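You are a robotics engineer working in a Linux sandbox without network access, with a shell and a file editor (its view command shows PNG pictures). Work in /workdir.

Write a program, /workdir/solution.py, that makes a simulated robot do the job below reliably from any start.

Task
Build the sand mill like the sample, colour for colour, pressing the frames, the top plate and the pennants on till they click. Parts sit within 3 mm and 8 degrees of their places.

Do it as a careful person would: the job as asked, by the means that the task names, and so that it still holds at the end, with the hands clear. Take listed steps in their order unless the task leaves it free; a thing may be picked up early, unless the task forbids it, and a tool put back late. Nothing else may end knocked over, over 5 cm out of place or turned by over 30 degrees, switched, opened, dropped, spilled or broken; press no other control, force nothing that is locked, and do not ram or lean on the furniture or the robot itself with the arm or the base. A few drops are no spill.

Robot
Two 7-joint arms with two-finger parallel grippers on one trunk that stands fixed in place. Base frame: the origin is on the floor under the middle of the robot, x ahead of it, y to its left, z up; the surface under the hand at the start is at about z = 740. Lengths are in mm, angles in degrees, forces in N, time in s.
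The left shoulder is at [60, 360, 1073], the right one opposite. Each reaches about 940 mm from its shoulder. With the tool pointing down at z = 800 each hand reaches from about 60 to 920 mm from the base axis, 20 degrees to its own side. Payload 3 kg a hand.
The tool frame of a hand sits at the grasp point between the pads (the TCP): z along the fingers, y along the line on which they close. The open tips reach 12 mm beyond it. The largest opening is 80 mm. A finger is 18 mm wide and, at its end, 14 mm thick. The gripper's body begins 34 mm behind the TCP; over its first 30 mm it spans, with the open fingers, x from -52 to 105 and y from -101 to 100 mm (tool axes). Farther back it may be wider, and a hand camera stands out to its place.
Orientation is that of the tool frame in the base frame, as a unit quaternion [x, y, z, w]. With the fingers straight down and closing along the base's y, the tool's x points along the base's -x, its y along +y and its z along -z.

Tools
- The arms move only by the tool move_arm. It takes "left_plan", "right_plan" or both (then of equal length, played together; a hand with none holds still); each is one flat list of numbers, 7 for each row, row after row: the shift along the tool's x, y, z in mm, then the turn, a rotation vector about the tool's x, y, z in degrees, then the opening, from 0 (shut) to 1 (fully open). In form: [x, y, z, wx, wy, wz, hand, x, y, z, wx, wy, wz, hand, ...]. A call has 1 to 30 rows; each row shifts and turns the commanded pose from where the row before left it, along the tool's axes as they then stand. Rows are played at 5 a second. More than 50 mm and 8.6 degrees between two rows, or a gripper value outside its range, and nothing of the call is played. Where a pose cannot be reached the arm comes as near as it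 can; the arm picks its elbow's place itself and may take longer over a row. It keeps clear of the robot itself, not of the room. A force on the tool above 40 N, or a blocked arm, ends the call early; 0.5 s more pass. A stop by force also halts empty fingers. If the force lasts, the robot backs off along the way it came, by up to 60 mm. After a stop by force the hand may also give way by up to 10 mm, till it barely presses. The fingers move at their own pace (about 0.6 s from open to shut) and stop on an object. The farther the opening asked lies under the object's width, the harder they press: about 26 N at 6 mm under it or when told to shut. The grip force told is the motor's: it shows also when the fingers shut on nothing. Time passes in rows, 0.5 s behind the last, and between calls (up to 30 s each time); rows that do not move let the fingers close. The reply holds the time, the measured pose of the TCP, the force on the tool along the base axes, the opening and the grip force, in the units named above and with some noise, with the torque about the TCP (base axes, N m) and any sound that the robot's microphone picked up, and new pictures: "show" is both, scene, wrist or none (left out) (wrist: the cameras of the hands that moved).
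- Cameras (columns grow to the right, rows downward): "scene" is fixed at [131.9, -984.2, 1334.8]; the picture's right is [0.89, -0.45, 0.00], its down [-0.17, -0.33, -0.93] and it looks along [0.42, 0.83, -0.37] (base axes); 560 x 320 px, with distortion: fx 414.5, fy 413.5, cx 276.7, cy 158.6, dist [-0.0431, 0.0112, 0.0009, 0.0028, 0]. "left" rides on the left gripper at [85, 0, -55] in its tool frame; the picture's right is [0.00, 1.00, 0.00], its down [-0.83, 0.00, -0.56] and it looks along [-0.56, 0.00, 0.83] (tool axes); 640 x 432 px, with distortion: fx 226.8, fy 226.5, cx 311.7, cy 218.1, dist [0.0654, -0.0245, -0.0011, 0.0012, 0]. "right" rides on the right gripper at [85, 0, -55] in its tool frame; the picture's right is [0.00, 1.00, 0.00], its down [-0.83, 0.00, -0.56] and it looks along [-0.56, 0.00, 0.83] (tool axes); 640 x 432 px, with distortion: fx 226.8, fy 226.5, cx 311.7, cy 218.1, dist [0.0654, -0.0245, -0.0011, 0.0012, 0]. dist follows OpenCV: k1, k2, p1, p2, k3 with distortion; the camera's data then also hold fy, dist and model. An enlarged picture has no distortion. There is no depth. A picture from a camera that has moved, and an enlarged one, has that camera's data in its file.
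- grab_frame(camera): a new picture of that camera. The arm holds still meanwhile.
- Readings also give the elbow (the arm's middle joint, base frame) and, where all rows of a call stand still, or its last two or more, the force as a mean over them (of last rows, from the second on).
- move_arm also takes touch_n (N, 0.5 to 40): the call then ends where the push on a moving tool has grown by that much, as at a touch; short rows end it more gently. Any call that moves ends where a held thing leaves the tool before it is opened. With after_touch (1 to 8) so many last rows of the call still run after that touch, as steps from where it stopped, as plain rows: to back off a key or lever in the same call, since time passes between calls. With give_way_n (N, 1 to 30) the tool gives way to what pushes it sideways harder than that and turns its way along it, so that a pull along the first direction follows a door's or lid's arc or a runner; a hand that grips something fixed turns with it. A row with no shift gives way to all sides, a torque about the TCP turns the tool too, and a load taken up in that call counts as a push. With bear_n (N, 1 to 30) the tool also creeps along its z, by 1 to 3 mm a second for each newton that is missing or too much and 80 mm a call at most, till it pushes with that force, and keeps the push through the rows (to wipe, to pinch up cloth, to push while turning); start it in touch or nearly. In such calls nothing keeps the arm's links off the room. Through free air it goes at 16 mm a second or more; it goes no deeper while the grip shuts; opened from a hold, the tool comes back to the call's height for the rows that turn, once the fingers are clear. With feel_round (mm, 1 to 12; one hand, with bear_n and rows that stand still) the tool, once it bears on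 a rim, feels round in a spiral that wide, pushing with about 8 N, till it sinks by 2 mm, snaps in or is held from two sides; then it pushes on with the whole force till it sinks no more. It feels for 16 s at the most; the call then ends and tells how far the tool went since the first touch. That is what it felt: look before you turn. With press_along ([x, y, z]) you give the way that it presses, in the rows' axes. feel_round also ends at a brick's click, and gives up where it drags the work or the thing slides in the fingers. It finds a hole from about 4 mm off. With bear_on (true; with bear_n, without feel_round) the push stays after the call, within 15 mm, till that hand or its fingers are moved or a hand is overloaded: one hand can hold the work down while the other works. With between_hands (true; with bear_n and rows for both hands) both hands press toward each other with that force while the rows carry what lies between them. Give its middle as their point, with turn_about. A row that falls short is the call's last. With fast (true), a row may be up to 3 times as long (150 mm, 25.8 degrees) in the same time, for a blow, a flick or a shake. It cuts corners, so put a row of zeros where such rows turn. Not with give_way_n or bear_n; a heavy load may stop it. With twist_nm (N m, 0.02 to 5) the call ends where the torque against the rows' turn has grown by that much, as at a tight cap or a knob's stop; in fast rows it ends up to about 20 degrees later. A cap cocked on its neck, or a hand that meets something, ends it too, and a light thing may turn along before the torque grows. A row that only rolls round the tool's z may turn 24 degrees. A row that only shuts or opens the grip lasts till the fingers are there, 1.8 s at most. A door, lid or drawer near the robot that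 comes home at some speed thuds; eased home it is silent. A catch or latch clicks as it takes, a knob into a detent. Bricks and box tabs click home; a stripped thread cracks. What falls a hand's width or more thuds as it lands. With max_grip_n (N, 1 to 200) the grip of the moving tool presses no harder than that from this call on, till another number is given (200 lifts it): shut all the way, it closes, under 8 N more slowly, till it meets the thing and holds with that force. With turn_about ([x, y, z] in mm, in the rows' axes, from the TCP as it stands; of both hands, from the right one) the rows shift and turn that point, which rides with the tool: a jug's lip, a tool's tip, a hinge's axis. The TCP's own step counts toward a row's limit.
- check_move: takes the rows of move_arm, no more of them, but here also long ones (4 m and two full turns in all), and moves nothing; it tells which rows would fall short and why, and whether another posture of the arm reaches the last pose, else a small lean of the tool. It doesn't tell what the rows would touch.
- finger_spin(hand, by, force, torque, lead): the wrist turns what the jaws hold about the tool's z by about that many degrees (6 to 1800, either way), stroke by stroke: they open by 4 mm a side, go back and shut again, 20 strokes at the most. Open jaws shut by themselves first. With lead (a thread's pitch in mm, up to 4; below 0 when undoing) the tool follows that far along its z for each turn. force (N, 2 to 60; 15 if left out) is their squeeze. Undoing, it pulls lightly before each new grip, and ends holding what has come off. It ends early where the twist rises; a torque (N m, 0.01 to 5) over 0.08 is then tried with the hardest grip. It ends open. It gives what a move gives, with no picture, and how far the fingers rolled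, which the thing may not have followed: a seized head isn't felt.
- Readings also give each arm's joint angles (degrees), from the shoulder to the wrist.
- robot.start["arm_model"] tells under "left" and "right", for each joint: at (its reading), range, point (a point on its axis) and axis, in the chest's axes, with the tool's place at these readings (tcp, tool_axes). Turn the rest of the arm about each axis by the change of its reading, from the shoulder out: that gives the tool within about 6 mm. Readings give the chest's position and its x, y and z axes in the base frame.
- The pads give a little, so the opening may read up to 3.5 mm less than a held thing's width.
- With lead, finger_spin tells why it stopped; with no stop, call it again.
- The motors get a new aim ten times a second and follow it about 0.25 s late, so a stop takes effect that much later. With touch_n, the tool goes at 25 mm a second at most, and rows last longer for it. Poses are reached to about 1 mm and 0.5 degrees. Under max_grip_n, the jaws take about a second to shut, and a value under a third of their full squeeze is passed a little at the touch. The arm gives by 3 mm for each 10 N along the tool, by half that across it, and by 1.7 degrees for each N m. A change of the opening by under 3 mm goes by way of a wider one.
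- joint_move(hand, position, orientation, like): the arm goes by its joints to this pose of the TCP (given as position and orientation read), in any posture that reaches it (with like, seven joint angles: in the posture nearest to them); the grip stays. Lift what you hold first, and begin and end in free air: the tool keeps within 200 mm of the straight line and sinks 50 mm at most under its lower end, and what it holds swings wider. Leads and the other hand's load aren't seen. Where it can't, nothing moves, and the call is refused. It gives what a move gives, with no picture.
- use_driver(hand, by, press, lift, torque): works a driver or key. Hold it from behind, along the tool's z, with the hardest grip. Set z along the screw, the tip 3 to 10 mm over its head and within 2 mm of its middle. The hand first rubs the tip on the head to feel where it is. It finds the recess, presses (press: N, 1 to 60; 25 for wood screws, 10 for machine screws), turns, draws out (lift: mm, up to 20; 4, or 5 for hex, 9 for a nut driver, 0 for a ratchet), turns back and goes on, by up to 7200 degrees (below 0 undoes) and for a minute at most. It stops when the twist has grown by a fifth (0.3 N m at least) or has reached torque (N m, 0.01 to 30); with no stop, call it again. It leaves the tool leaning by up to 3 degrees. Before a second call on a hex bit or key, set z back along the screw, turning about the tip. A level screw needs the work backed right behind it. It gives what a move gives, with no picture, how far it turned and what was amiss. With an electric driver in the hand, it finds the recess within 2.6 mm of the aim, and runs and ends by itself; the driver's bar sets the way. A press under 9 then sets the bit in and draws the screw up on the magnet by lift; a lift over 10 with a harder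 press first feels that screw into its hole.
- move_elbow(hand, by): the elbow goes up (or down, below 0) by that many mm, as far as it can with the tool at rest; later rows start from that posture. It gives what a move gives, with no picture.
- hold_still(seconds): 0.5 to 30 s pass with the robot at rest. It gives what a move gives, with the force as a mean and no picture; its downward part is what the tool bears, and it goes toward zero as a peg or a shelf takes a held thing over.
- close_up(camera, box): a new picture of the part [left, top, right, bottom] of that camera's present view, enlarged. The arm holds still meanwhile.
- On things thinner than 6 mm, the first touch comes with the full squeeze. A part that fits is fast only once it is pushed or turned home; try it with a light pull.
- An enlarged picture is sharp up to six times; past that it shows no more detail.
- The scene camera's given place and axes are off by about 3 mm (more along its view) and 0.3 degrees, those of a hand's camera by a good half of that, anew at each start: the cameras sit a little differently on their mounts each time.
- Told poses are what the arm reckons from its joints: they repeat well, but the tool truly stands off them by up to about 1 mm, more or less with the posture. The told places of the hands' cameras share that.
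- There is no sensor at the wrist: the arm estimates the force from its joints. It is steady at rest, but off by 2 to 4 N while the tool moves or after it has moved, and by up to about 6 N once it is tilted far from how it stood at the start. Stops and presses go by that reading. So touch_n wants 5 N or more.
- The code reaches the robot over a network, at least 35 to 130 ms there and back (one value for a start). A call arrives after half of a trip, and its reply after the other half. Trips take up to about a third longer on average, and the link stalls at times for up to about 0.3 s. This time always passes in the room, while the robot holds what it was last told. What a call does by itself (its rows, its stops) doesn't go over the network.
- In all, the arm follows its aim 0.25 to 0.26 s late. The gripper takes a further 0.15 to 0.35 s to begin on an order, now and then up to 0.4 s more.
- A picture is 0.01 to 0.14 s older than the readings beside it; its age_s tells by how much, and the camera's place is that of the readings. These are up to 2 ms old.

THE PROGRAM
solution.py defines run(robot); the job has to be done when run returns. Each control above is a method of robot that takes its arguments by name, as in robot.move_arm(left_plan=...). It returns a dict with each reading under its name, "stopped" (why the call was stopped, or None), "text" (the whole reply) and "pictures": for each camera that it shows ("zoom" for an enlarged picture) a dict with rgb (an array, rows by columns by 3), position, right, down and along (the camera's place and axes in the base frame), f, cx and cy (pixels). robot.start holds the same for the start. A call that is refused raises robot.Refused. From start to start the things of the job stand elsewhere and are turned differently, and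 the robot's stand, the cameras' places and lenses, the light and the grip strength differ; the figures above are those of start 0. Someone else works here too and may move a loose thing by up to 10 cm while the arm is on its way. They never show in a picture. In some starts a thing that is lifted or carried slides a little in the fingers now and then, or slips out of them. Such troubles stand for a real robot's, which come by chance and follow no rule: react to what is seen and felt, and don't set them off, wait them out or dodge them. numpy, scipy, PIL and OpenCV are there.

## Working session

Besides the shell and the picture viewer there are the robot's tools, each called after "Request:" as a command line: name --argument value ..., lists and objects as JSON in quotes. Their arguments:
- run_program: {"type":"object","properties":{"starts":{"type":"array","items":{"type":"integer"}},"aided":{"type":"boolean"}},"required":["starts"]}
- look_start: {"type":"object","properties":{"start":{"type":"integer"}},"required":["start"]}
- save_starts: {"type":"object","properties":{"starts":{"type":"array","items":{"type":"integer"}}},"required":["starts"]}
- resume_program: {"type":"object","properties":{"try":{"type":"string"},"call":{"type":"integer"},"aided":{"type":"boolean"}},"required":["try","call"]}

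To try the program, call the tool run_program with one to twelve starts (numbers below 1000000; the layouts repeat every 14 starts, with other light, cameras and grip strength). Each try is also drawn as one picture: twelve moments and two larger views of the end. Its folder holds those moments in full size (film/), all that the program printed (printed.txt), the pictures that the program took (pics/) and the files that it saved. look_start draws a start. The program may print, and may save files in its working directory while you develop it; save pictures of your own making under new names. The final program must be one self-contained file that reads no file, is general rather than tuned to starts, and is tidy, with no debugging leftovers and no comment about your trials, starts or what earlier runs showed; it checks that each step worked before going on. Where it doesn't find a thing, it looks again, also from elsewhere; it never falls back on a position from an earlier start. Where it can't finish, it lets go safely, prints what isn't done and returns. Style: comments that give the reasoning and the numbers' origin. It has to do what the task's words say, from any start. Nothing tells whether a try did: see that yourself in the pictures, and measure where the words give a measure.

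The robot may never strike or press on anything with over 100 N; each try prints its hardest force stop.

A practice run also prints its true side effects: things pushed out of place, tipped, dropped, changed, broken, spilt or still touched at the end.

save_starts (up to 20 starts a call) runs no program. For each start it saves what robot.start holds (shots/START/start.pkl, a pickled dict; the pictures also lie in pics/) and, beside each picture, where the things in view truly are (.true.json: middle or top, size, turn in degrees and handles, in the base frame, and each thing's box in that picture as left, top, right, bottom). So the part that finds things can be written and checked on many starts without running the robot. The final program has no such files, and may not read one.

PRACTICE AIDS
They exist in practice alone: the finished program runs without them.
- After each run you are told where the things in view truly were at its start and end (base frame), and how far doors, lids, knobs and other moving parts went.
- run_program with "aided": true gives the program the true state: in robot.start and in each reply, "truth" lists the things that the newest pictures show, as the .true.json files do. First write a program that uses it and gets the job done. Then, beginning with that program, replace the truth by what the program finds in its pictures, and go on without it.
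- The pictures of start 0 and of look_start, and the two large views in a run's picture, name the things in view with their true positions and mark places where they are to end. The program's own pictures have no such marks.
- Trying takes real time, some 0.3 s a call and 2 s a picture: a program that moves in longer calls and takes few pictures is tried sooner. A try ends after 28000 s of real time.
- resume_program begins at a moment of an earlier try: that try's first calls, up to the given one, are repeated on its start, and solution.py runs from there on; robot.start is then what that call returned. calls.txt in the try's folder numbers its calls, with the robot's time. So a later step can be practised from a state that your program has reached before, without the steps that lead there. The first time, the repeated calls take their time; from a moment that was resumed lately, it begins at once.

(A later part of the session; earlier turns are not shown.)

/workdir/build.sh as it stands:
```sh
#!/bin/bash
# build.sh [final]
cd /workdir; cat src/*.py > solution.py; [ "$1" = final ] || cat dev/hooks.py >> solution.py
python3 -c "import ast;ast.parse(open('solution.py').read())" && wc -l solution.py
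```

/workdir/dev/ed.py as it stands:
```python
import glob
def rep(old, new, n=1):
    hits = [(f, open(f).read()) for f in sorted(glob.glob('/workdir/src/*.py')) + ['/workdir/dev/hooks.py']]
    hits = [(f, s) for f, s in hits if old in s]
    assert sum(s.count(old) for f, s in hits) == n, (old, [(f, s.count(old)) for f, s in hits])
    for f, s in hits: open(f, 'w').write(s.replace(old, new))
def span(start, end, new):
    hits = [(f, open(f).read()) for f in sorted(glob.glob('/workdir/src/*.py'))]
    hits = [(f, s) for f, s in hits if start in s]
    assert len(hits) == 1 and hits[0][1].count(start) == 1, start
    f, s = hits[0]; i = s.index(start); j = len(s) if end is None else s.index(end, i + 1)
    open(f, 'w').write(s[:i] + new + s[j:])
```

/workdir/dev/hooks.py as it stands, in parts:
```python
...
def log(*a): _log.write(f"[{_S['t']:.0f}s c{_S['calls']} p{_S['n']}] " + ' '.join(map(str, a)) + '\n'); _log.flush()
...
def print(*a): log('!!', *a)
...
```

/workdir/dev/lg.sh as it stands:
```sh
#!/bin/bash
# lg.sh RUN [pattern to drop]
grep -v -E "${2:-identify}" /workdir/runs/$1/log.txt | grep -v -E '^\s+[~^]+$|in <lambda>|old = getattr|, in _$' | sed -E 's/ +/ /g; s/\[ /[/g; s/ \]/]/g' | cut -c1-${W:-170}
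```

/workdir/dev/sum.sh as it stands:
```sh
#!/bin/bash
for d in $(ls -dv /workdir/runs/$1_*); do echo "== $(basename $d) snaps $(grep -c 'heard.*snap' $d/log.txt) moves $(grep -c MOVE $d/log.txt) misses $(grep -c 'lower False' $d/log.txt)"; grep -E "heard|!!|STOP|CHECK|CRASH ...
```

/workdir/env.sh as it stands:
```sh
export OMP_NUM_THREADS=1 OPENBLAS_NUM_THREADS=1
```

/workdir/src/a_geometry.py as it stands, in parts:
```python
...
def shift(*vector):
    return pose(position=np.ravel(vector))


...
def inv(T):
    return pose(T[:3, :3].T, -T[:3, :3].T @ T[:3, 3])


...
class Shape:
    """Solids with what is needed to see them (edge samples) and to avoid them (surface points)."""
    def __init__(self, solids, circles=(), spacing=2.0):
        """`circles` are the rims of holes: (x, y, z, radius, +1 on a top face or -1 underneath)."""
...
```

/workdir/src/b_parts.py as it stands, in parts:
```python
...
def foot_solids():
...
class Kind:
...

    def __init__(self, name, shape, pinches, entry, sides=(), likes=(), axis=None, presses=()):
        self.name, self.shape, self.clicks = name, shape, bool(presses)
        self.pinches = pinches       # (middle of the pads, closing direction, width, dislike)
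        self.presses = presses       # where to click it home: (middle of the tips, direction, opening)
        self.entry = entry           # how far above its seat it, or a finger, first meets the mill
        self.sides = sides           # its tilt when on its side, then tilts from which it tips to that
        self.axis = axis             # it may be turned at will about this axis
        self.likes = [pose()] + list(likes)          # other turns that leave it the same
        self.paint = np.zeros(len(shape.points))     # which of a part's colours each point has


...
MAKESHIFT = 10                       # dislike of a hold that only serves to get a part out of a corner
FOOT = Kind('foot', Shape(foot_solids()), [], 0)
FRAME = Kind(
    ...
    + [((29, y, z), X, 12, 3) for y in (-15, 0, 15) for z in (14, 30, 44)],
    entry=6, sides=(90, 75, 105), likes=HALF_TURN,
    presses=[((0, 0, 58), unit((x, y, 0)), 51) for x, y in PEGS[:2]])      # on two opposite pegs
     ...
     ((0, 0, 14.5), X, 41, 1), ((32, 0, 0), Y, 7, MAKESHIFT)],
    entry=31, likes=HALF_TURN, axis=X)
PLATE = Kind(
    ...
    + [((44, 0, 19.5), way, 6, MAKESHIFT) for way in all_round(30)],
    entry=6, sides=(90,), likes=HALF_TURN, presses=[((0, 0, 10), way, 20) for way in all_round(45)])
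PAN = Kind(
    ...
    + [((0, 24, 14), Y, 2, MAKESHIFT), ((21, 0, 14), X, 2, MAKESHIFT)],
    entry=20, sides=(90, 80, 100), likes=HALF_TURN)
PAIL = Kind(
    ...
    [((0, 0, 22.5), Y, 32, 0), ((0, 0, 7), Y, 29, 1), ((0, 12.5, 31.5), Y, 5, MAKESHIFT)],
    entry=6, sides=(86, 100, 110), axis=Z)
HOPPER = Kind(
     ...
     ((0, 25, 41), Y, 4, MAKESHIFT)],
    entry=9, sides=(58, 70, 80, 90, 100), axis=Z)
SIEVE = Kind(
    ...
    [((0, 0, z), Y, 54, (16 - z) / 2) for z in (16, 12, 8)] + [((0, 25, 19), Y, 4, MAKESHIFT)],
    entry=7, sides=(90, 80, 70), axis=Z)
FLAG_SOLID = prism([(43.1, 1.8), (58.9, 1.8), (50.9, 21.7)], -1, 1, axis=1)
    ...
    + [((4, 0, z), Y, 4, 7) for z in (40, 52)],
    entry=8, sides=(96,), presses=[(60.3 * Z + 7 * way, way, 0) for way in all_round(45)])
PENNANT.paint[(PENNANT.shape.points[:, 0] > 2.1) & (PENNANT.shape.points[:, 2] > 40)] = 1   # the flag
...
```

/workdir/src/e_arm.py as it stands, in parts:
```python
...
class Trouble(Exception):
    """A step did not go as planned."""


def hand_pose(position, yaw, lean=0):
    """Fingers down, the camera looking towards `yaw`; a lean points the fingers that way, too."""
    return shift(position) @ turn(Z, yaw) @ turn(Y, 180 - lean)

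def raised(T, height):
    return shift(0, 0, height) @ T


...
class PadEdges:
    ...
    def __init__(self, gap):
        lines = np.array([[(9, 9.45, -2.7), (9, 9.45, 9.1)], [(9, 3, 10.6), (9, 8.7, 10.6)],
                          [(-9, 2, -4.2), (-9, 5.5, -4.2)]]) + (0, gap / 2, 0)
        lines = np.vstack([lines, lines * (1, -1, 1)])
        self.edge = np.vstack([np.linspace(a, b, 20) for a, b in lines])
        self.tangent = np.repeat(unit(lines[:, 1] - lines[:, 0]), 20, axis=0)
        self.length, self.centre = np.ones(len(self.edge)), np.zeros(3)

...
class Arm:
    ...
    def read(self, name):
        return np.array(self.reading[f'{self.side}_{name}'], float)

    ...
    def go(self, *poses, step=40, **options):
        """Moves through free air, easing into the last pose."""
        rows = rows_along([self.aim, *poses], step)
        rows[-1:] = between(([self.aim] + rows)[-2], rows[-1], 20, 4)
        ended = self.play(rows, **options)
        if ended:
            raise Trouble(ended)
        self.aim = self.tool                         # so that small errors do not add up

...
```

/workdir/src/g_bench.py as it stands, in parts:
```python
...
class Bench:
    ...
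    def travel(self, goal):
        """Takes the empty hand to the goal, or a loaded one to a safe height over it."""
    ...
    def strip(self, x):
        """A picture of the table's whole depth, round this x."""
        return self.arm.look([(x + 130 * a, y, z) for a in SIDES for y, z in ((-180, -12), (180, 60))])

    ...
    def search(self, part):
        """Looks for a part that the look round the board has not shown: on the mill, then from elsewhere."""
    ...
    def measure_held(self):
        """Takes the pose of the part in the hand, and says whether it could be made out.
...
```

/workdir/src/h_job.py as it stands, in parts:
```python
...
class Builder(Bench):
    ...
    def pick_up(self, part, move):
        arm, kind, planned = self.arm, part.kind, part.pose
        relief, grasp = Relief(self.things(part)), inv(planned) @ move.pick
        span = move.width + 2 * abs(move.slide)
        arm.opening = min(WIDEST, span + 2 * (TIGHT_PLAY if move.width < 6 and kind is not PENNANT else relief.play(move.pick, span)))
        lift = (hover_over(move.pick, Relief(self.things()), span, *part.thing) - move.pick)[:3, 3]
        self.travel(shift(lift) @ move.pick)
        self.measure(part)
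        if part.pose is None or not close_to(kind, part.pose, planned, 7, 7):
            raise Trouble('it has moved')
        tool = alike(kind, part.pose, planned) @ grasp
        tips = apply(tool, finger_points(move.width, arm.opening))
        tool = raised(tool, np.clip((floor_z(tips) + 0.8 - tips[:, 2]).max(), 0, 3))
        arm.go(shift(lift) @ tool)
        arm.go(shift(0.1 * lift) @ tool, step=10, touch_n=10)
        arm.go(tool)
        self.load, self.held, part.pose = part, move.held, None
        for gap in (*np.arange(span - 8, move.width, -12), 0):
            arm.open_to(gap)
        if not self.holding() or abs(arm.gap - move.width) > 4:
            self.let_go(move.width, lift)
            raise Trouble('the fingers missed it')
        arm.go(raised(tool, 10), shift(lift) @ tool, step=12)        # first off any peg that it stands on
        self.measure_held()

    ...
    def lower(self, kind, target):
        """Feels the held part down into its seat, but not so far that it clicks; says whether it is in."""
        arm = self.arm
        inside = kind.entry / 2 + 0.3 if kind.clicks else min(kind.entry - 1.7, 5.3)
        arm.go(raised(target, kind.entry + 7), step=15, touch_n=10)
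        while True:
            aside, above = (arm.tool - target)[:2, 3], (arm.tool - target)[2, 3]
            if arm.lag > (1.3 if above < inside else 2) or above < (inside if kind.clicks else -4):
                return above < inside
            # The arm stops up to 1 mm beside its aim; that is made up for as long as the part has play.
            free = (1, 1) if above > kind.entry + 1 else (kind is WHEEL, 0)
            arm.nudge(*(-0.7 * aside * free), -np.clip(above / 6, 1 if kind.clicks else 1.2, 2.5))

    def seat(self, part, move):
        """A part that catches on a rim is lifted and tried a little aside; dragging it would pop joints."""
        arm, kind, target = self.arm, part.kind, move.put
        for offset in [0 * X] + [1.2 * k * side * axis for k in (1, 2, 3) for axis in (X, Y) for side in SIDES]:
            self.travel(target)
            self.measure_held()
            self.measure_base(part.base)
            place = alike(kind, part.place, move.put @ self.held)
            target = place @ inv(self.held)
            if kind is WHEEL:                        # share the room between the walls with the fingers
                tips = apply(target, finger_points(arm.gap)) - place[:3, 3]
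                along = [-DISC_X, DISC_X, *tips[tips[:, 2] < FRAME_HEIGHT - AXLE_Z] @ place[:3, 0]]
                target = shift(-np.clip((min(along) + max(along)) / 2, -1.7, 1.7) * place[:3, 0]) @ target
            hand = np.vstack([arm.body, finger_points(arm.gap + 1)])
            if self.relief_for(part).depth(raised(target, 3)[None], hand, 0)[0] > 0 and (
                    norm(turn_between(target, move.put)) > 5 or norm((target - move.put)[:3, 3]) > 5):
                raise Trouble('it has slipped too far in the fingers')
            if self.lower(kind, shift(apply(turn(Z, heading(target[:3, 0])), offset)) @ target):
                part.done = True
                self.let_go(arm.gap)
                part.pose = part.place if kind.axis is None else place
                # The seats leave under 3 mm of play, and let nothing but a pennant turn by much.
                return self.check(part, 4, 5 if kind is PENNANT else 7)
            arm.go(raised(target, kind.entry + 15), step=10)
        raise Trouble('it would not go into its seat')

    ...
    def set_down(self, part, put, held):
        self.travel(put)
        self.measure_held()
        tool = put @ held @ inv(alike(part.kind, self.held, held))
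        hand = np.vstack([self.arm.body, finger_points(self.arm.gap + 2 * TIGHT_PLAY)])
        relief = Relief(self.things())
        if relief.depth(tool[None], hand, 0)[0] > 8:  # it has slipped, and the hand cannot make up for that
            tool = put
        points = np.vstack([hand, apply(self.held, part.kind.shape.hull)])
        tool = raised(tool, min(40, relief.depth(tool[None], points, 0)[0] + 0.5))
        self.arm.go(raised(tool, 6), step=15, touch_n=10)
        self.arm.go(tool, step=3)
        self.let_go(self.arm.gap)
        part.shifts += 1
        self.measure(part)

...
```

```bash
cd /workdir && . ./env.sh && python3 - <<'E'
import re,glob,numpy as np,collections
np.set_printoptions(precision=2,suppress=True)
M={}
for f in glob.glob('runs/0[23]*/log.txt'):
    l=open(f).readline(); m=re.search(r'mounts \[(.*?)\] \[(.*?)\]',l)
    if m: M[f.split('_')[1]]=[np.array(m[k].split(),float) for k in (1,2)]
a=np.array(list(M.values())).reshape(-1,3); print(len(a),a.mean(0),a.std(0))
R=collections.defaultdict(list);H=collections.defaultdict(list)
for f in glob.glob('runs/0[23]*/log.txt'):
    first=0
    for l in open(f):
        m=re.search(r'MOVE \w+ ([\w ]+?) (seat|ASIDE).*?yaw(-?\d+) pitch(-?\d+)',l)
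        if m: kind=m[1]; y=np.radians(float(m[3])); first=2*(abs(int(m[4]))<11)
        e=re.search(r'err\[([^\]]*)\]',l)
        if e and 'measure' in l and first==2:
            e=np.array(e[1].split(),float); R[kind].append((-(e[0]*np.cos(y)+e[1]*np.sin(y)),e[2])); first=1
        e=re.search(r'held d \[([^\]]*)\]',l)
        if e and first==1: H[kind].append(np.array(e[1].split(),float)); first=0
for k in R: print(k,np.median(R[k],0),np.std(R[k],0),'held d',np.median(H[k],0))
E
```

```text
60 [0.   0.21 0.99] [1.29 0.98 1.75]
pan [ 0.48 -0.6 ] [0.49 0.34] held d [-0.2  0.1  0. ]
pail [1.13 0.  ] [0.35 0.21] held d [-0.1  0.2  0.4]
wheel [ 0.7 -0.4] [0.52 0.28] held d [-0.2  0.1  0.2]
frame [ 0.16 -0.9 ] [0.42 0.37] held d [ 0.   0.  -0.1]
top plate [ 0.4 -0.9] [0.39 0.25] held d [-0.2  0.   0.6]
pennant [1.09 0.2 ] [0.64 0.26] held d [0.  0.  0.2]
hopper [ 0.47 -0.7 ] [0.41 0.27] held d [ 0.   0.1 -0.3]
sieve [0.61 0.1 ] [0.29 0.24] held d [-0.1  0.  -0.2]
```

```bash
cd /workdir && . ./env.sh && grep -h -A1 "lower True" runs/02[3-9]*/log.txt runs/03*/log.txt | grep -B1 -E "check (white pan|purple pail|green sieve)" | grep -v '^--' | sed -E 's/ +/ /g; s/\[ /[/g; s/ \]/]/g; s/^\[[^]]*\] //' | paste - - | python3 -c "
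import sys,re
for l in sys.stdin:
    z=float(re.search(r'off \[([^\]]*)\]',l)[1].split()[2])
    if z>1.9: print(l.strip())
"; cat dev/final.py
```

```text
lower True off [-0.6 0.2 3.7] F [-0.6 0.7 5.] calls 7	check purple pail [1.8 -0.1 2.] [0. -0. 0.] s0.84
lower True off [0.1 0.5 3.9] F [-0.5 0.1 3.1] calls 6	check purple pail [-0.7 0.1 1.] [-0.1 0.1 -0.] s0.79
lower True off [-0.3 -0.2 2.3] F [1.1 -0.8 1.6] calls 8	check green sieve [0. -0.4 -0.1] [-0.1 -0.2 -0.] s0.98
lower True off [-0.3 -0.3 2.] F [1.5 0.9 0.8] calls 13	check white pan [0.3 0.2 1.] [-0.1 -3.2 0.7] s0.90
lower True off [0.2 -0.3 4.5] F [1.1 -1.1 4.5] calls 12	check white pan [-0.6 -1.4 2.3] [2.5 4. 0.9] s0.77
lower True off [0.2 0.6 4.1] F [1. 0.2 4.9] calls 8	check purple pail [0.3 0.3 1.4] [-0. -0. 0.] s0.79
lower True off [0.3 0.4 2.5] F [0.4 -0.6 1.8] calls 10	check green sieve [0.4 0.7 0.1] [0.2 0.1 0.] s0.98
lower True off [0.1 -0.2 3.4] F [-0.3 -0.3 4.6] calls 9	check purple pail [-1.1 0.1 0.5] [-0.1 0. 0.] s0.79
lower True off [-0.3 0.3 3.6] F [-2. -2.1 5.2] calls 15	check white pan [-0.8 -0.1 1.] [-3.3 -4.5 -0.5] s0.75
lower True off [-0.5 -0.1 2.1] F [2.2 -1.8 3.3] calls 10	check green sieve [0.1 0.8 -0.] [0.1 0. 0.] s0.97
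"""offsets of parts from their places relative to the foot, from the last truth seen"""
exec(open('/workdir/dev/runlib.py').read())
np.set_printoptions(precision=1, suppress=True, linewidth=200)
for run in sorted(sum([glob.glob(f'/workdir/runs/{a}*') for a in sys.argv[1:]], [])):
    fs = sorted(glob.glob(run + '/v*.pkl')); T = {}
    for f in fs:
        d = pickle.load(open(f, 'rb'))
        for t in d['truth'] or []: T[t['name']] = t
    W = inv(d['work']); out = ''
    for w, fr in (('yellow', 'blue'), ('pink', 'red'), ('orange', 'green')):
        out += f" {w} {apply(W, T[w + ' mill wheel']['centre']) - apply(W, T[fr + ' frame']['centre'])}"
    print(os.path.basename(run), out)
print(T['orange mill wheel'])
```

```bash
cd /workdir && . ./env.sh && python3 - <<'E'
exec(open('dev/ed.py').read())
rep("""[(9, 9.45, -2.7), (9, 9.45, 9.1)], [(9, 3, 10.6), (9, 8.7, 10.6)],
                          [(-9, 2, -4.2), (-9, 5.5, -4.2)]]""","""[(9, 9.45, -3.6), (9, 9.45, 8.2)], [(9, 3, 9.7), (9, 8.7, 9.7)],
                          [(-9, 2, -5.1), (-9, 5.5, -5.1)]]""")
rep("def __init__(self, name, shape, pinches, entry, sides=()","def __init__(self, name, shape, pinches=(), entry=0, inside=0, sides=()")
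rep("""first meets the mill
""","""first meets the mill
        self.inside = inside         # and how far above it no rim or peg can hold it up any more
""")
rep("Shape(foot_solids()), [], 0)","Shape(foot_solids()))")
rep("entry=6, sides=(90, 75, 105)","entry=6, inside=3.3, sides=(90, 75, 105)")
rep("entry=31,","entry=31, inside=5.3,")
rep("entry=6, sides=(90,)","entry=6, inside=3.3, sides=(90,)")
rep("entry=20,","entry=20, inside=2.9,")
rep("entry=6, sides=(86","entry=6, inside=4.3, sides=(86")
rep("entry=9,","entry=9, inside=5.3,")
rep("entry=7,","entry=7, inside=5.3,")
rep("entry=8,","entry=8, inside=4.3,")
rep("""        arm = self.arm
        inside = kind.entry / 2 + 0.3 if kind.clicks else min(kind.entry - 1.7, 5.3)
""","""        arm, inside = self.arm, kind.inside
""")
rep('''    """A step did not go as planned."""
''','''    """A step did not go as planned."""


class Touch(Trouble):
    """The hand, or what it holds, has met something."""
''')
rep("""        if ended:
            raise Trouble(ended)
        self.aim = self.tool                         # so""","""        if ended:
            raise (Touch if 'force' in ended else Trouble)(ended)
        self.aim = self.tool                         # so""")
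rep("""        self.arm.go(raised(tool, 6), step=15, touch_n=10)
        self.arm.go(tool, step=3)
""","""        with contextlib.suppress(Touch):             # on a free spot, that is the board
            self.arm.go(raised(tool, 6), step=15, touch_n=10)
            self.arm.go(tool, step=3)
""")
rep("""            self.travel(target)
            self.measure_held()
""","""            self.travel(target)
            if not self.measure_held():
                raise Trouble('it cannot be made out in the fingers')
""")
rep("""        self.load, self.held, part.pose = part, move.held, None
""","""        short = (inv(arm.tool) @ tool)[:3, 3] * (1, 0, 1)        # sideways, the fingers will centre the part
        self.load, self.held, part.pose = part, shift(short) @ move.held, None
""")
E
./build.sh
```

```text
2400 solution.py
```

Request:
run_program --starts '[53,46,43,47,49,50,52,54]' --aided true

```text
start 53: the program ran to its end; ended at 717 s after 625 calls; force stops 0; side effects: none; picture: runs/032_start53/film.png
truly, at the start (base frame, mm): white catch pan middle [605.0, -88.0, 760.0], turned -25.0 degrees; purple pail middle [575.0, -192.0, 754.0], turned -13.0 degrees; yellow mill wheel middle [773.0, 208.0, 770.0], turned -74.0 degrees; pink mill wheel middle [609.0, 209.0, 770.0], turned -140.0 degrees; orange mill wheel middle [717.0, 108.0, 770.0], turned -90.0 degrees; yellow hopper middle [690.0, -252.0, 773.0], turned -90.0 degrees; green sieve middle [682.0, -157.0, 760.0], turned -90.0 degrees; blue frame middle [805.0, 105.0, 781.0], turned -93.0 degrees; red frame middle [854.0, 13.0, 780.0], turned 158.0 degrees; green frame middle [868.0, 195.0, 779.0], turned 100.0 degrees; white top plate middle [601.0, 83.0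, 761.0], turned -122.0 degrees; red pennant middle [620.0, -192.0, 782.0], turned -90.0 degrees; red pennant middle [601.0, -262.0, 782.0], turned 57.0 degrees; sample mill middle [793.0, -211.0, 878.0], turned -90.0 degrees; teal mill foot middle [715.0, -21.0, 767.0], turned -90.0 degrees; mill work board middle [717.0, -20.0, 751.0], turned -90.0 degrees
truly, at the end (base frame, mm): white catch pan middle [715.0, 1.0, 765.0], turned -90.0 degrees; purple pail middle [714.0, -64.0, 771.0], turned -58.0 degrees; yellow mill wheel middle [715.0, -1.0, 805.0], turned -90.0 degrees; pink mill wheel middle [714.0, -2.0, 857.0], turned -90.0 degrees; orange mill wheel middle [715.0, -2.0, 909.0], turned -90.0 degrees; yellow hopper middle [715.0, 1.0, 952.0], turned -93.0 degrees; green sieve middle [716.0, 0.0, 974.0], turned -75.0 degrees; blue frame middle [715.0, 0.0, 805.0], turned -90.0 degrees; red frame middle [715.0, 0.0, 857.0], turned 90.0 degrees; green frame middle [715.0, 0.0, 909.0], turned 90.0 degrees; white top plate middle [715.0, 0.0, 941.0], turned -90.0 degrees; red pennant middle [715.0, 37.0, 973.0], turned -90.0 degrees; red pennant middle [715.0, -51.0, 973.0], turned -90.0 degrees

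start 46: the program ran to its end; ended at 801 s after 649 calls; force stops 0; side effects: none; picture: runs/032_start46/film.png
truly, at the start (base frame, mm): white catch pan middle [600.0, -166.0, 760.0], turned -45.0 degrees; purple pail middle [502.0, -117.0, 754.0], turned -54.0 degrees; yellow mill wheel middle [502.0, 88.0, 770.0], turned -45.0 degrees; pink mill wheel middle [374.0, -9.0, 758.0], turned -56.0 degrees; orange mill wheel middle [572.0, 18.0, 770.0], turned -45.0 degrees; yellow hopper middle [807.0, -256.0, 773.0], turned -45.0 degrees; green sieve middle [745.0, -190.0, 760.0], turned 140.0 degrees; blue frame middle [637.0, 84.0, 776.0], turned 131.0 degrees; red frame middle [774.0, -9.0, 781.0], turned 143.0 degrees; green frame middle [548.0, 167.0, 781.0], turned -72.0 degrees; white top plate middle [541.0, -75.0, 761.0], turned -45.0 degrees; red pennant middle [750.0, -327.0, 782.0], turned 135.0 degrees; red pennant middle [679.0, -220.0, 782.0], turned -39.0 degrees; teal mill foot middle [662.0, -75.0, 767.0], turned -45.0 degrees; sample mill middle [852.0, -155.0, 878.0], turned -45.0 degrees; mill work board middle [663.0, -73.0, 751.0], turned -45.0 degrees
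truly, at the end (base frame, mm): white catch pan middle [648.0, -60.0, 765.0], turned -45.0 degrees; purple pail middle [693.0, -106.0, 771.0], turned -6.0 degrees; yellow mill wheel middle [647.0, -61.0, 805.0], turned -45.0 degrees; pink mill wheel middle [648.0, -60.0, 857.0], turned -45.0 degrees; orange mill wheel middle [647.0, -61.0, 909.0], turned -44.0 degrees; yellow hopper middle [648.0, -61.0, 952.0], turned -45.0 degrees; green sieve middle [648.0, -61.0, 974.0], turned -146.0 degrees; blue frame middle [647.0, -60.0, 805.0], turned -45.0 degrees; red frame middle [647.0, -60.0, 857.0], turned 135.0 degrees; green frame middle [647.0, -60.0, 909.0], turned -44.0 degrees; white top plate middle [647.0, -60.0, 941.0], turned -44.0 degrees; red pennant middle [621.0, -34.0, 973.0], turned -44.0 degrees; red pennant middle [684.0, -96.0, 973.0], turned -45.0 degrees

start 43: the program ran to its end; ended at 645 s after 561 calls; force stops 0; side effects: none; picture: runs/032_start43/film.png
truly, at the start (base frame, mm): white catch pan middle [580.0, -147.0, 757.0], turned -99.0 degrees; purple pail middle [648.0, -171.0, 766.0], turned 89.0 degrees; yellow mill wheel middle [717.0, 108.0, 770.0], turned -90.0 degrees; pink mill wheel middle [601.0, 127.0, 770.0], turned 113.0 degrees; orange mill wheel middle [717.0, 8.0, 770.0], turned -90.0 degrees; yellow hopper middle [654.0, -354.0, 772.0], turned -88.0 degrees; green sieve middle [682.0, -257.0, 760.0], turned -90.0 degrees; blue frame middle [843.0, 17.0, 781.0], turned -64.0 degrees; red frame middle [814.0, -153.0, 781.0], turned 103.0 degrees; green frame middle [834.0, 134.0, 781.0], turned -129.0 degrees; white top plate middle [621.0, 16.0, 761.0], turned 31.0 degrees; red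 pennant middle [589.0, -264.0, 782.0], turned -151.0 degrees; red pennant middle [571.0, -364.0, 770.0], turned 157.0 degrees; teal mill foot middle [715.0, -121.0, 767.0], turned -90.0 degrees; sample mill middle [793.0, -311.0, 878.0], turned -90.0 degrees; paddle wheel axle middle [675.0, -509.0, 770.0], turned -90.0 degrees
truly, at the end (base frame, mm): white catch pan middle [715.0, -99.0, 765.0], turned -90.0 degrees; purple pail middle [716.0, -163.0, 771.0], turned 98.0 degrees; yellow mill wheel middle [715.0, -100.0, 805.0], turned -90.0 degrees; pink mill wheel middle [716.0, -101.0, 857.0], turned 90.0 degrees; orange mill wheel middle [715.0, -101.0, 909.0], turned 90.0 degrees; yellow hopper middle [715.0, -100.0, 952.0], turned -88.0 degrees; green sieve middle [716.0, -99.0, 974.0], turned -135.0 degrees; blue frame middle [715.0, -100.0, 805.0], turned -90.0 degrees; red frame middle [715.0, -100.0, 857.0], turned 90.0 degrees; green frame middle [715.0, -100.0, 909.0], turned -90.0 degrees; white top plate middle [715.0, -100.0, 941.0], turned 91.0 degrees; red pennant middle [716.0, -151.0, 973.0], turned -90.0 degrees; red pennant middle [715.0, -63.0, 973.0], turned -89.0 degrees

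start 47: the program ran to its end; ended at 683 s after 582 calls; force stops 0; side effects: none; picture: runs/032_start47/film.png
truly, at the start (base frame, mm): white catch pan middle [630.0, -95.0, 760.0], turned -2.0 degrees; purple pail middle [874.0, -138.0, 754.0], turned -46.0 degrees; yellow mill wheel middle [717.0, 158.0, 770.0], turned -90.0 degrees; pink mill wheel middle [639.0, 191.0, 770.0], turned -92.0 degrees; orange mill wheel middle [717.0, 58.0, 770.0], turned -90.0 degrees; yellow hopper middle [690.0, -302.0, 773.0], turned -90.0 degrees; green sieve middle [682.0, -207.0, 760.0], turned -90.0 degrees; blue frame middle [854.0, 72.0, 779.0], turned 168.0 degrees; red frame middle [794.0, -99.0, 781.0], turned -93.0 degrees; green frame middle [789.0, 152.0, 781.0], turned 92.0 degrees; white top plate middle [630.0, 15.0, 761.0], turned -90.0 degrees; red pennant middle [575.0, -92.0, 770.0], turned -61.0 degrees; red pennant middle [605.0, -331.0, 782.0], turned 141.0 degrees; sample mill middle [793.0, -261.0, 878.0], turned -90.0 degrees; paddle wheel axle middle [675.0, -459.0, 770.0], turned -90.0 degrees; steel weight middle [645.0, -568.0, 757.0], turned -86.0 degrees
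truly, at the end (base frame, mm): white catch pan middle [715.0, -50.0, 765.0], turned 90.0 degrees; purple pail middle [715.0, -113.0, 771.0], turned -29.0 degrees; yellow mill wheel middle [714.0, -50.0, 805.0], turned -90.0 degrees; pink mill wheel middle [715.0, -49.0, 857.0], turned -90.0 degrees; orange mill wheel middle [715.0, -50.0, 909.0], turned -90.0 degrees; yellow hopper middle [715.0, -51.0, 952.0], turned -90.0 degrees; green sieve middle [715.0, -51.0, 974.0], turned -74.0 degrees; blue frame middle [715.0, -50.0, 805.0], turned 90.0 degrees; red frame middle [715.0, -50.0, 857.0], turned -90.0 degrees; green frame middle [715.0, -50.0, 909.0], turned 90.0 degrees; white top plate middle [715.0, -50.0, 941.0], turned -90.0 degrees; red pennant middle [715.0, -101.0, 973.0], turned -90.0 degrees; red pennant middle [715.0, -13.0, 973.0], turned -90.0 degrees

start 49: the program ran to its end; ended at 756 s after 603 calls; force stops 0; side effects: none; picture: runs/032_start49/film.png
truly, at the start (base frame, mm): white catch pan middle [736.0, -342.0, 756.0], turned 56.0 degrees; purple pail middle [717.0, 98.0, 754.0], turned 43.0 degrees; yellow mill wheel middle [471.0, 109.0, 770.0], turned 33.0 degrees; pink mill wheel middle [459.0, 14.0, 770.0], turned -45.0 degrees; orange mill wheel middle [522.0, 71.0, 770.0], turned -138.0 degrees; yellow hopper middle [808.0, -256.0, 773.0], turned -45.0 degrees; green sieve middle [735.0, -194.0, 760.0], turned -45.0 degrees; blue frame middle [627.0, 49.0, 781.0], turned -117.0 degrees; red frame middle [740.0, -16.0, 781.0], turned -126.0 degrees; green frame middle [567.0, 185.0, 781.0], turned -176.0 degrees; white top plate middle [527.0, -34.0, 761.0], turned -137.0 degrees; red pennant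 middle [604.0, -210.0, 770.0], turned 139.0 degrees; red pennant middle [785.0, -61.0, 782.0], turned -92.0 degrees; sample mill middle [852.0, -155.0, 878.0], turned -45.0 degrees; teal mill foot middle [662.0, -75.0, 767.0], turned -45.0 degrees; mill work board middle [663.0, -72.0, 751.0], turned -45.0 degrees
truly, at the end (base frame, mm): white catch pan middle [648.0, -59.0, 765.0], turned 135.0 degrees; purple pail middle [692.0, -104.0, 771.0], turned -4.0 degrees; yellow mill wheel middle [648.0, -59.0, 805.0], turned -46.0 degrees; pink mill wheel middle [648.0, -60.0, 857.0], turned -46.0 degrees; orange mill wheel middle [648.0, -59.0, 909.0], turned 134.0 degrees; yellow hopper middle [647.0, -59.0, 952.0], turned -45.0 degrees; green sieve middle [647.0, -59.0, 974.0], turned 15.0 degrees; blue frame middle [647.0, -59.0, 805.0], turned 134.0 degrees; red frame middle [647.0, -59.0, 857.0], turned -46.0 degrees; green frame middle [647.0, -59.0, 909.0], turned 134.0 degrees; white top plate middle [647.0, -59.0, 941.0], turned -46.0 degrees; red pennant middle [682.0, -96.0, 973.0], turned -47.0 degrees; red pennant middle [621.0, -33.0, 973.0], turned -47.0 degrees

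start 50: the program ran to its end; ended at 843 s after 661 calls; force stops 0; side effects: none; picture: runs/032_start50/film.png
truly, at the start (base frame, mm): white catch pan middle [586.0, 50.0, 759.0], turned 1.0 degrees; purple pail middle [559.0, 11.0, 755.0], turned -100.0 degrees; yellow mill wheel middle [717.0, 308.0, 770.0], turned -90.0 degrees; pink mill wheel middle [642.0, 318.0, 770.0], turned -38.0 degrees; orange mill wheel middle [692.0, 197.0, 770.0], turned -80.0 degrees; yellow hopper middle [710.0, -178.0, 772.0], turned -82.0 degrees; green sieve middle [805.0, 103.0, 760.0], turned 2.0 degrees; blue frame middle [829.0, 7.0, 781.0], turned -5.0 degrees; red frame middle [794.0, 215.0, 781.0], turned 71.0 degrees; green frame middle [817.0, 318.0, 781.0], turned 91.0 degrees; white top plate middle [630.0, 165.0, 761.0], turned -90.0 degrees; red pennant middle [566.0, 146.0, 770.0], turned -28.0 degrees; red pennant middle [587.0, -143.0, 770.0], turned -36.0 degrees; sample mill middle [793.0, -111.0, 878.0], turned -90.0 degrees; paddle wheel axle middle [675.0, -309.0, 770.0], turned -90.0 degrees; steel weight middle [645.0, -418.0, 757.0], turned -86.0 degrees
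truly, at the end (base frame, mm): white catch pan middle [716.0, 100.0, 765.0], turned -90.0 degrees; purple pail middle [716.0, 36.0, 771.0], turned 178.0 degrees; yellow mill wheel middle [716.0, 101.0, 805.0], turned -90.0 degrees; pink mill wheel middle [716.0, 100.0, 857.0], turned -90.0 degrees; orange mill wheel middle [716.0, 100.0, 909.0], turned -90.0 degrees; yellow hopper middle [716.0, 101.0, 952.0], turned -82.0 degrees; green sieve middle [716.0, 101.0, 974.0], turned 61.0 degrees; blue frame middle [716.0, 100.0, 805.0], turned 90.0 degrees; red frame middle [716.0, 100.0, 857.0], turned 90.0 degrees; green frame middle [716.0, 100.0, 909.0], turned 90.0 degrees; white top plate middle [716.0, 100.0, 941.0], turned -90.0 degrees; red pennant middle [716.0, 50.0, 973.0], turned -91.0 degrees; red pennant middle [716.0, 138.0, 973.0], turned -89.0 degrees

start 52: the program ran to its end; ended at 729 s after 628 calls; force stops 0; side effects: none; picture: runs/032_start52/film.png
truly, at the start (base frame, mm): white catch pan middle [630.0, 5.0, 760.0], turned -2.0 degrees; purple pail middle [572.0, -86.0, 754.0], turned 22.0 degrees; yellow mill wheel middle [690.0, 294.0, 769.0], turned 82.0 degrees; pink mill wheel middle [634.0, 235.0, 770.0], turned -90.0 degrees; orange mill wheel middle [717.0, 158.0, 770.0], turned -90.0 degrees; yellow hopper middle [690.0, -202.0, 773.0], turned -90.0 degrees; green sieve middle [689.0, -113.0, 760.0], turned -150.0 degrees; blue frame middle [817.0, 122.0, 781.0], turned -59.0 degrees; red frame middle [823.0, 4.0, 781.0], turned -2.0 degrees; green frame middle [854.0, 299.0, 777.0], turned 15.0 degrees; white top plate middle [630.0, 115.0, 761.0], turned -90.0 degrees; red pennant middle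 [562.0, -30.0, 770.0], turned -76.0 degrees; red pennant middle [783.0, -53.0, 782.0], turned 143.0 degrees; sample mill middle [793.0, -161.0, 878.0], turned -90.0 degrees; paddle wheel axle middle [675.0, -359.0, 770.0], turned -90.0 degrees; teal mill foot middle [715.0, 29.0, 767.0], turned -90.0 degrees
truly, at the end (base frame, mm): white catch pan middle [715.0, 49.0, 765.0], turned -91.0 degrees; purple pail middle [715.0, -15.0, 771.0], turned 22.0 degrees; yellow mill wheel middle [716.0, 50.0, 805.0], turned 90.0 degrees; pink mill wheel middle [715.0, 50.0, 857.0], turned -89.0 degrees; orange mill wheel middle [716.0, 49.0, 909.0], turned -89.0 degrees; yellow hopper middle [715.0, 49.0, 952.0], turned -90.0 degrees; green sieve middle [715.0, 49.0, 974.0], turned -150.0 degrees; blue frame middle [715.0, 49.0, 805.0], turned -90.0 degrees; red frame middle [715.0, 49.0, 857.0], turned 91.0 degrees; green frame middle [715.0, 49.0, 909.0], turned -89.0 degrees; white top plate middle [715.0, 49.0, 941.0], turned -89.0 degrees; red pennant middle [716.0, -1.0, 973.0], turned -90.0 degrees; red pennant middle [714.0, 86.0, 973.0], turned -90.0 degrees

start 54: the program ran to its end; ended at 2055 s after 1304 calls; force stops 0; side effects: mill frame green on the floor; picture: runs/032_start54/film.png
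truly, at the start (base frame, mm): white catch pan middle [599.0, 62.0, 760.0], turned 13.0 degrees; purple pail middle [601.0, -69.0, 766.0], turned -3.0 degrees; yellow mill wheel middle [717.0, 308.0, 770.0], turned -90.0 degrees; pink mill wheel middle [611.0, 319.0, 770.0], turned -114.0 degrees; orange mill wheel middle [717.0, 208.0, 770.0], turned -90.0 degrees; yellow hopper middle [690.0, -152.0, 773.0], turned -90.0 degrees; green sieve middle [670.0, -79.0, 760.0], turned -3.0 degrees; blue frame middle [802.0, 156.0, 781.0], turned 72.0 degrees; red frame middle [861.0, 58.0, 778.0], turned 107.0 degrees; green frame middle [809.0, 333.0, 781.0], turned 79.0 degrees; white top plate middle [629.0, 201.0, 761.0], turned -6.0 degrees; red pennant middle [698.0, -16.0, 782.0], turned 167.0 degrees; red pennant middle [617.0, -228.0, 763.0], turned 140.0 degrees; sample mill middle [793.0, -111.0, 878.0], turned -90.0 degrees; paddle wheel axle middle [675.0, -309.0, 770.0], turned -90.0 degrees; teal mill foot middle [715.0, 79.0, 767.0], turned -90.0 degrees
truly, at the end (base frame, mm): white catch pan middle [796.0, 179.0, 769.0], turned 31.0 degrees; purple pail middle [613.0, -43.0, 766.0], turned -177.0 degrees; yellow mill wheel middle [717.0, 321.0, 771.0], turned -69.0 degrees; pink mill wheel middle [614.0, 318.0, 770.0], turned -114.0 degrees; orange mill wheel middle [630.0, 94.0, 770.0], turned -59.0 degrees; yellow hopper middle [624.0, 16.0, 772.0], turned -90.0 degrees; green sieve middle [670.0, -79.0, 760.0], turned -3.0 degrees; blue frame middle [799.0, 178.0, 809.0], turned -149.0 degrees; red frame middle [749.0, 57.0, 781.0], turned 180.0 degrees; green frame middle [353.0, -107.0, 24.0], turned -161.0 degrees; white top plate middle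 [626.0, 202.0, 761.0], turned -5.0 degrees; red pennant middle [698.0, -16.0, 782.0], turned 167.0 degrees; red pennant middle [617.0, -228.0, 763.0], turned 141.0 degrees
```

```bash
cd /workdir && . ./env.sh; dev/sum.sh 032 | cut -c1-170 | head -48; W=150 dev/lg.sh 032_start54 'short at|identify' | head -30
```

```text
== 032_start43 snaps 7 moves 14 misses 0
[410s c355 p74] heard pop
[645s c561 p103] !! The sand mill is built.
== 032_start46 snaps 6 moves 18 misses 0
[115s c78 p36] STOP right stopped in row 11 (right hand): the held thing left the tool; the commanded pose is now the measured one [] [45. 0. 68.] yaw
[115s c78 p36] !! purple pail: stopped in row 11 (right hand): the held thing left the tool; the commanded pose is now the measured one
[226s c153 p51] STOP left stopped in row 4 (left hand): the held thing left the tool; the commanded pose is now the measured one [] [-131. 89. 77.] ya
[226s c153 p51] !! blue frame: stopped in row 4 (left hand): the held thing left the tool; the commanded pose is now the measured one
[520s c404 p90] STOP right stopped in row 8 (right hand): the held thing left the tool; the commanded pose is now the measured one [] [-133. 68. 183.]
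[520s c404 p90] !! orange wheel: stopped in row 8 (right hand): the held thing left the tool; the commanded pose is now the measured one
[801s c649 p128] !! The sand mill is built.
== 032_start47 snaps 6 moves 16 misses 0
[683s c582 p111] !! The sand mill is built.
== 032_start49 snaps 6 moves 17 misses 0
[756s c603 p117] !! The sand mill is built.
== 032_start50 snaps 6 moves 18 misses 0
[148s c96 p41] !! purple pail: it has moved
[214s c126 p51] !! purple pail: the wrist is locked
[843s c660 p130] !! The sand mill is built.
== 032_start52 snaps 6 moves 17 misses 2
[489s c423 p88] heard thud
[489s c423 p88] STOP left stopped in row 7 (left hand): the held thing left the tool; the commanded pose is now the measured one [] [-47. -5. 278.] ya
[489s c423 p88] !! white top plate: stopped in row 7 (left hand): the held thing left the tool; the commanded pose is now the measured one
[729s c628 p122] !! The sand mill is built.
== 032_start53 snaps 6 moves 16 misses 0
[411s c360 p74] CHECK FAILED orange wheel
[411s c360 p74] !! orange wheel: it does not sit right
[716s c625 p115] !! The sand mill is built.
== 032_start54 snaps 1 moves 30 misses 26
[312s c272 p73] !! blue frame: it would not go into its seat
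[324s c280 p74] STOP left stopped in row 3 (left hand): the force on the tool changed by as much as was asked; the commanded pose now lies on the row'
[341s c294 p80] CHECK FAILED white pan
[341s c295 p81] CHECK FAILED purple pail
[480s c340 p110] STOP left stopped in row 4 (left hand): the held thing left the tool; the commanded pose is now the measured one [] [ -9. -79. 108.] 
[480s c340 p110] !! white pan: stopped in row 4 (left hand): the held thing left the tool; the commanded pose is now the measured one
[568s c376 p127] STOP left stopped in row 4 (left hand): the force on the tool changed by as much as was asked; the commanded pose now lies on the row
[584s c384 p129] !! white pan: it has moved
[620s c404 p138] !! white pan: it has moved
[837s c479 p180] !! white pan: it has moved
[881s c503 p188] !! white pan: it has moved
[1037s c555 p209] !! purple pail: it has moved
[1136s c597 p223] !! purple pail: it has moved
[1193s c645 p234] CHECK FAILED purple pail
[1193s c645 p234] !! purple pail: it does not sit right
[1360s c820 p271] !! blue frame: it would not go into its seat
[1369s c826 p272] STOP left stopped in row 3 (left hand): the force on the tool changed by as much as was asked; the commanded pose now lies on the ro
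[1410s c857 p283] !! blue frame: it cannot be made out in the fingers
[1427s c864 p284] STOP left stopped in row 2 (left hand): the force on the tool changed by as much as was asked; the commanded pose now lies on the ro
[0s c10 p10] foot [714.9 81.4 -0.6] y-89.6 t0.0 mounts [-2. 0.9 1.7] [-1.3 -1. -1.4]
[15s c17 p13] foot [-0.1 -0.5 -0.3] y0.1 t0.0 mounts [-2. 0.9 1.7] [-1.3 -1. -1.4]
[76s c33 p26] sample blue yellow red pink green orange
[76s c39 p31] MOVE white pan seat left cost 0.9 w50 s0 [17. -116. 18.] yaw102 pitch-7 roll-1 -> [-19. 0. 23.] yaw-0 pitch-10 roll0
[92s c43 p32] measure white pan [17.4 -115.5 -0.8] y102.2 t0.0 moved[-0.2 -0. -0.3] s0.67 err[-1.1 0.1 -0.8]
[99s c49 p33] held d [-0.4 0.1 -0.3] [0. 0.1 -0.3] gap 49.2 s0.77 err[-1. 0.6 -1.2]
[104s c52 p34] held d [-0.1 0. 0.1] [-0.1 0.1 -0.2] gap 49.2 s0.71 err[-1. 0.3 -1.5]
[104s c53 p35] base teal foot [0.4 1.4 -1.7] y-0.5 t0.0 d [0.4 1.4 -1.7] s0.82 err[-2.1 0.9 -1.7]
[118s c69 p35] lower True off [-0.1 0.4 1.] F [0.1 0.7 2.7] calls 16
[121s c73 p36] check white pan [0.3 0.9 0.6] [-0.1 0.2 0.1] s0.97
[121s c74 p36] MOVE purple pail seat left cost 0.0 w32 s0 [148. -115. 26.] yaw15 pitch-0 roll-0 -> [44. 1. 29.] yaw15 pitch0 roll0
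[126s c77 p37] measure purple pail [147.7 -114.2 -0.1] y8.5 t0.0 moved[-0.7 0.5 -0.2] s0.69 err[-1.8 0.7 -0.1]
[132s c83 p38] held d [0.2 -0.4 0.1] [1.2 0.1 0.] gap 29.5 s0.65 err[-1.3 0.7 -0.5]
[135s c85 p39] held d [-0. 0. 0.] [-0. 0. 0.] gap 29.5 s0.58 err[-2.5 0.6 -0.6]
[135s c86 p40] base teal foot [0.2 1.5 -1.] y-0.7 t0.0 d [-0.2 0.1 0.8] s0.79 err[-2.3 1. -1.]
[144s c96 p40] lower True off [0.3 -0.1 1.1] F [1.8 0.2 2.8] calls 10
[148s c100 p41] check purple pail [0.4 -0.3 0.7] [-0.2 0.2 -0.] s0.78
[148s c101 p41] MOVE red frame ASIDE left cost 17.0 w12 s0 [-4. 141. 44.] yaw105 pitch24 roll5 -> [-193. 54. 47.] yaw120 pitch40 roll0
[158s c104 p42] measure red frame [23.6 137.5 -3.5] y16.7 t17.0 moved[0.6 0.2 0.3] s0.67 err[-1.1 -0.3 -1.8]
[165s c110 p43] held d [-0.4 -0.1 -0.2] [0.2 -0.2 -0.1] gap 11.8 s0.79 err[-0.6 0.2 -1.4]
[169s c113 p44] held d [2.2 -0.2 2.3] [0.4 1.1 -0.1] gap 11.8 s0.76 err[-2. 0.4 -0.9]
[177s c119 p45] measure red frame [-168.6 69.9 -0.7] y-149.9 t0.0 moved[0.3 -0.1 -1.6] s0.74 err[-0.7 0.7 -0.7]
[177s c120 p45] MOVE blue frame seat left cost 0.4 w70 s0 [-75. 87. 46.] yaw72 pitch0 roll0 -> [-20. 2. 70.] yaw89 pitch-0 roll-0
[187s c123 p46] measure blue frame [-75.2 88.2 -1.] y161.4 t0.0 moved[-0. 0.8 -0.2] s0.77 err[-1.5 -0.1 -1.]
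[194s c129 p47] held d [-0.1 0.1 0.2] [-0. 0.2 0.] gap 69.6 s0.81 err[-0.8 0.5 -1.6]
[196s c131 p48] held d [0. -0. 0.2] [0. 0.1 -0.] gap 69.6 s0.79 err[-1.4 0.7 -0.1]
[196s c132 p49] base teal foot [0.2 1.4 -0.9] y-0.8 t0.0 d [-0. -0.2 0.1] s0.71 err[-2.3 0.8 -0.9]
[203s c139 p49] heard snap
[204s c140 p49] lower False off [0.1 0.2 5.7] F [-0.9 -0.6 6.] calls 8
[206s c143 p50] held d [0.4 0. 5.7] [-0.1 0.6 -0.] gap 69.6 s0.73 err[-1.4 0.4 -0.5]
```

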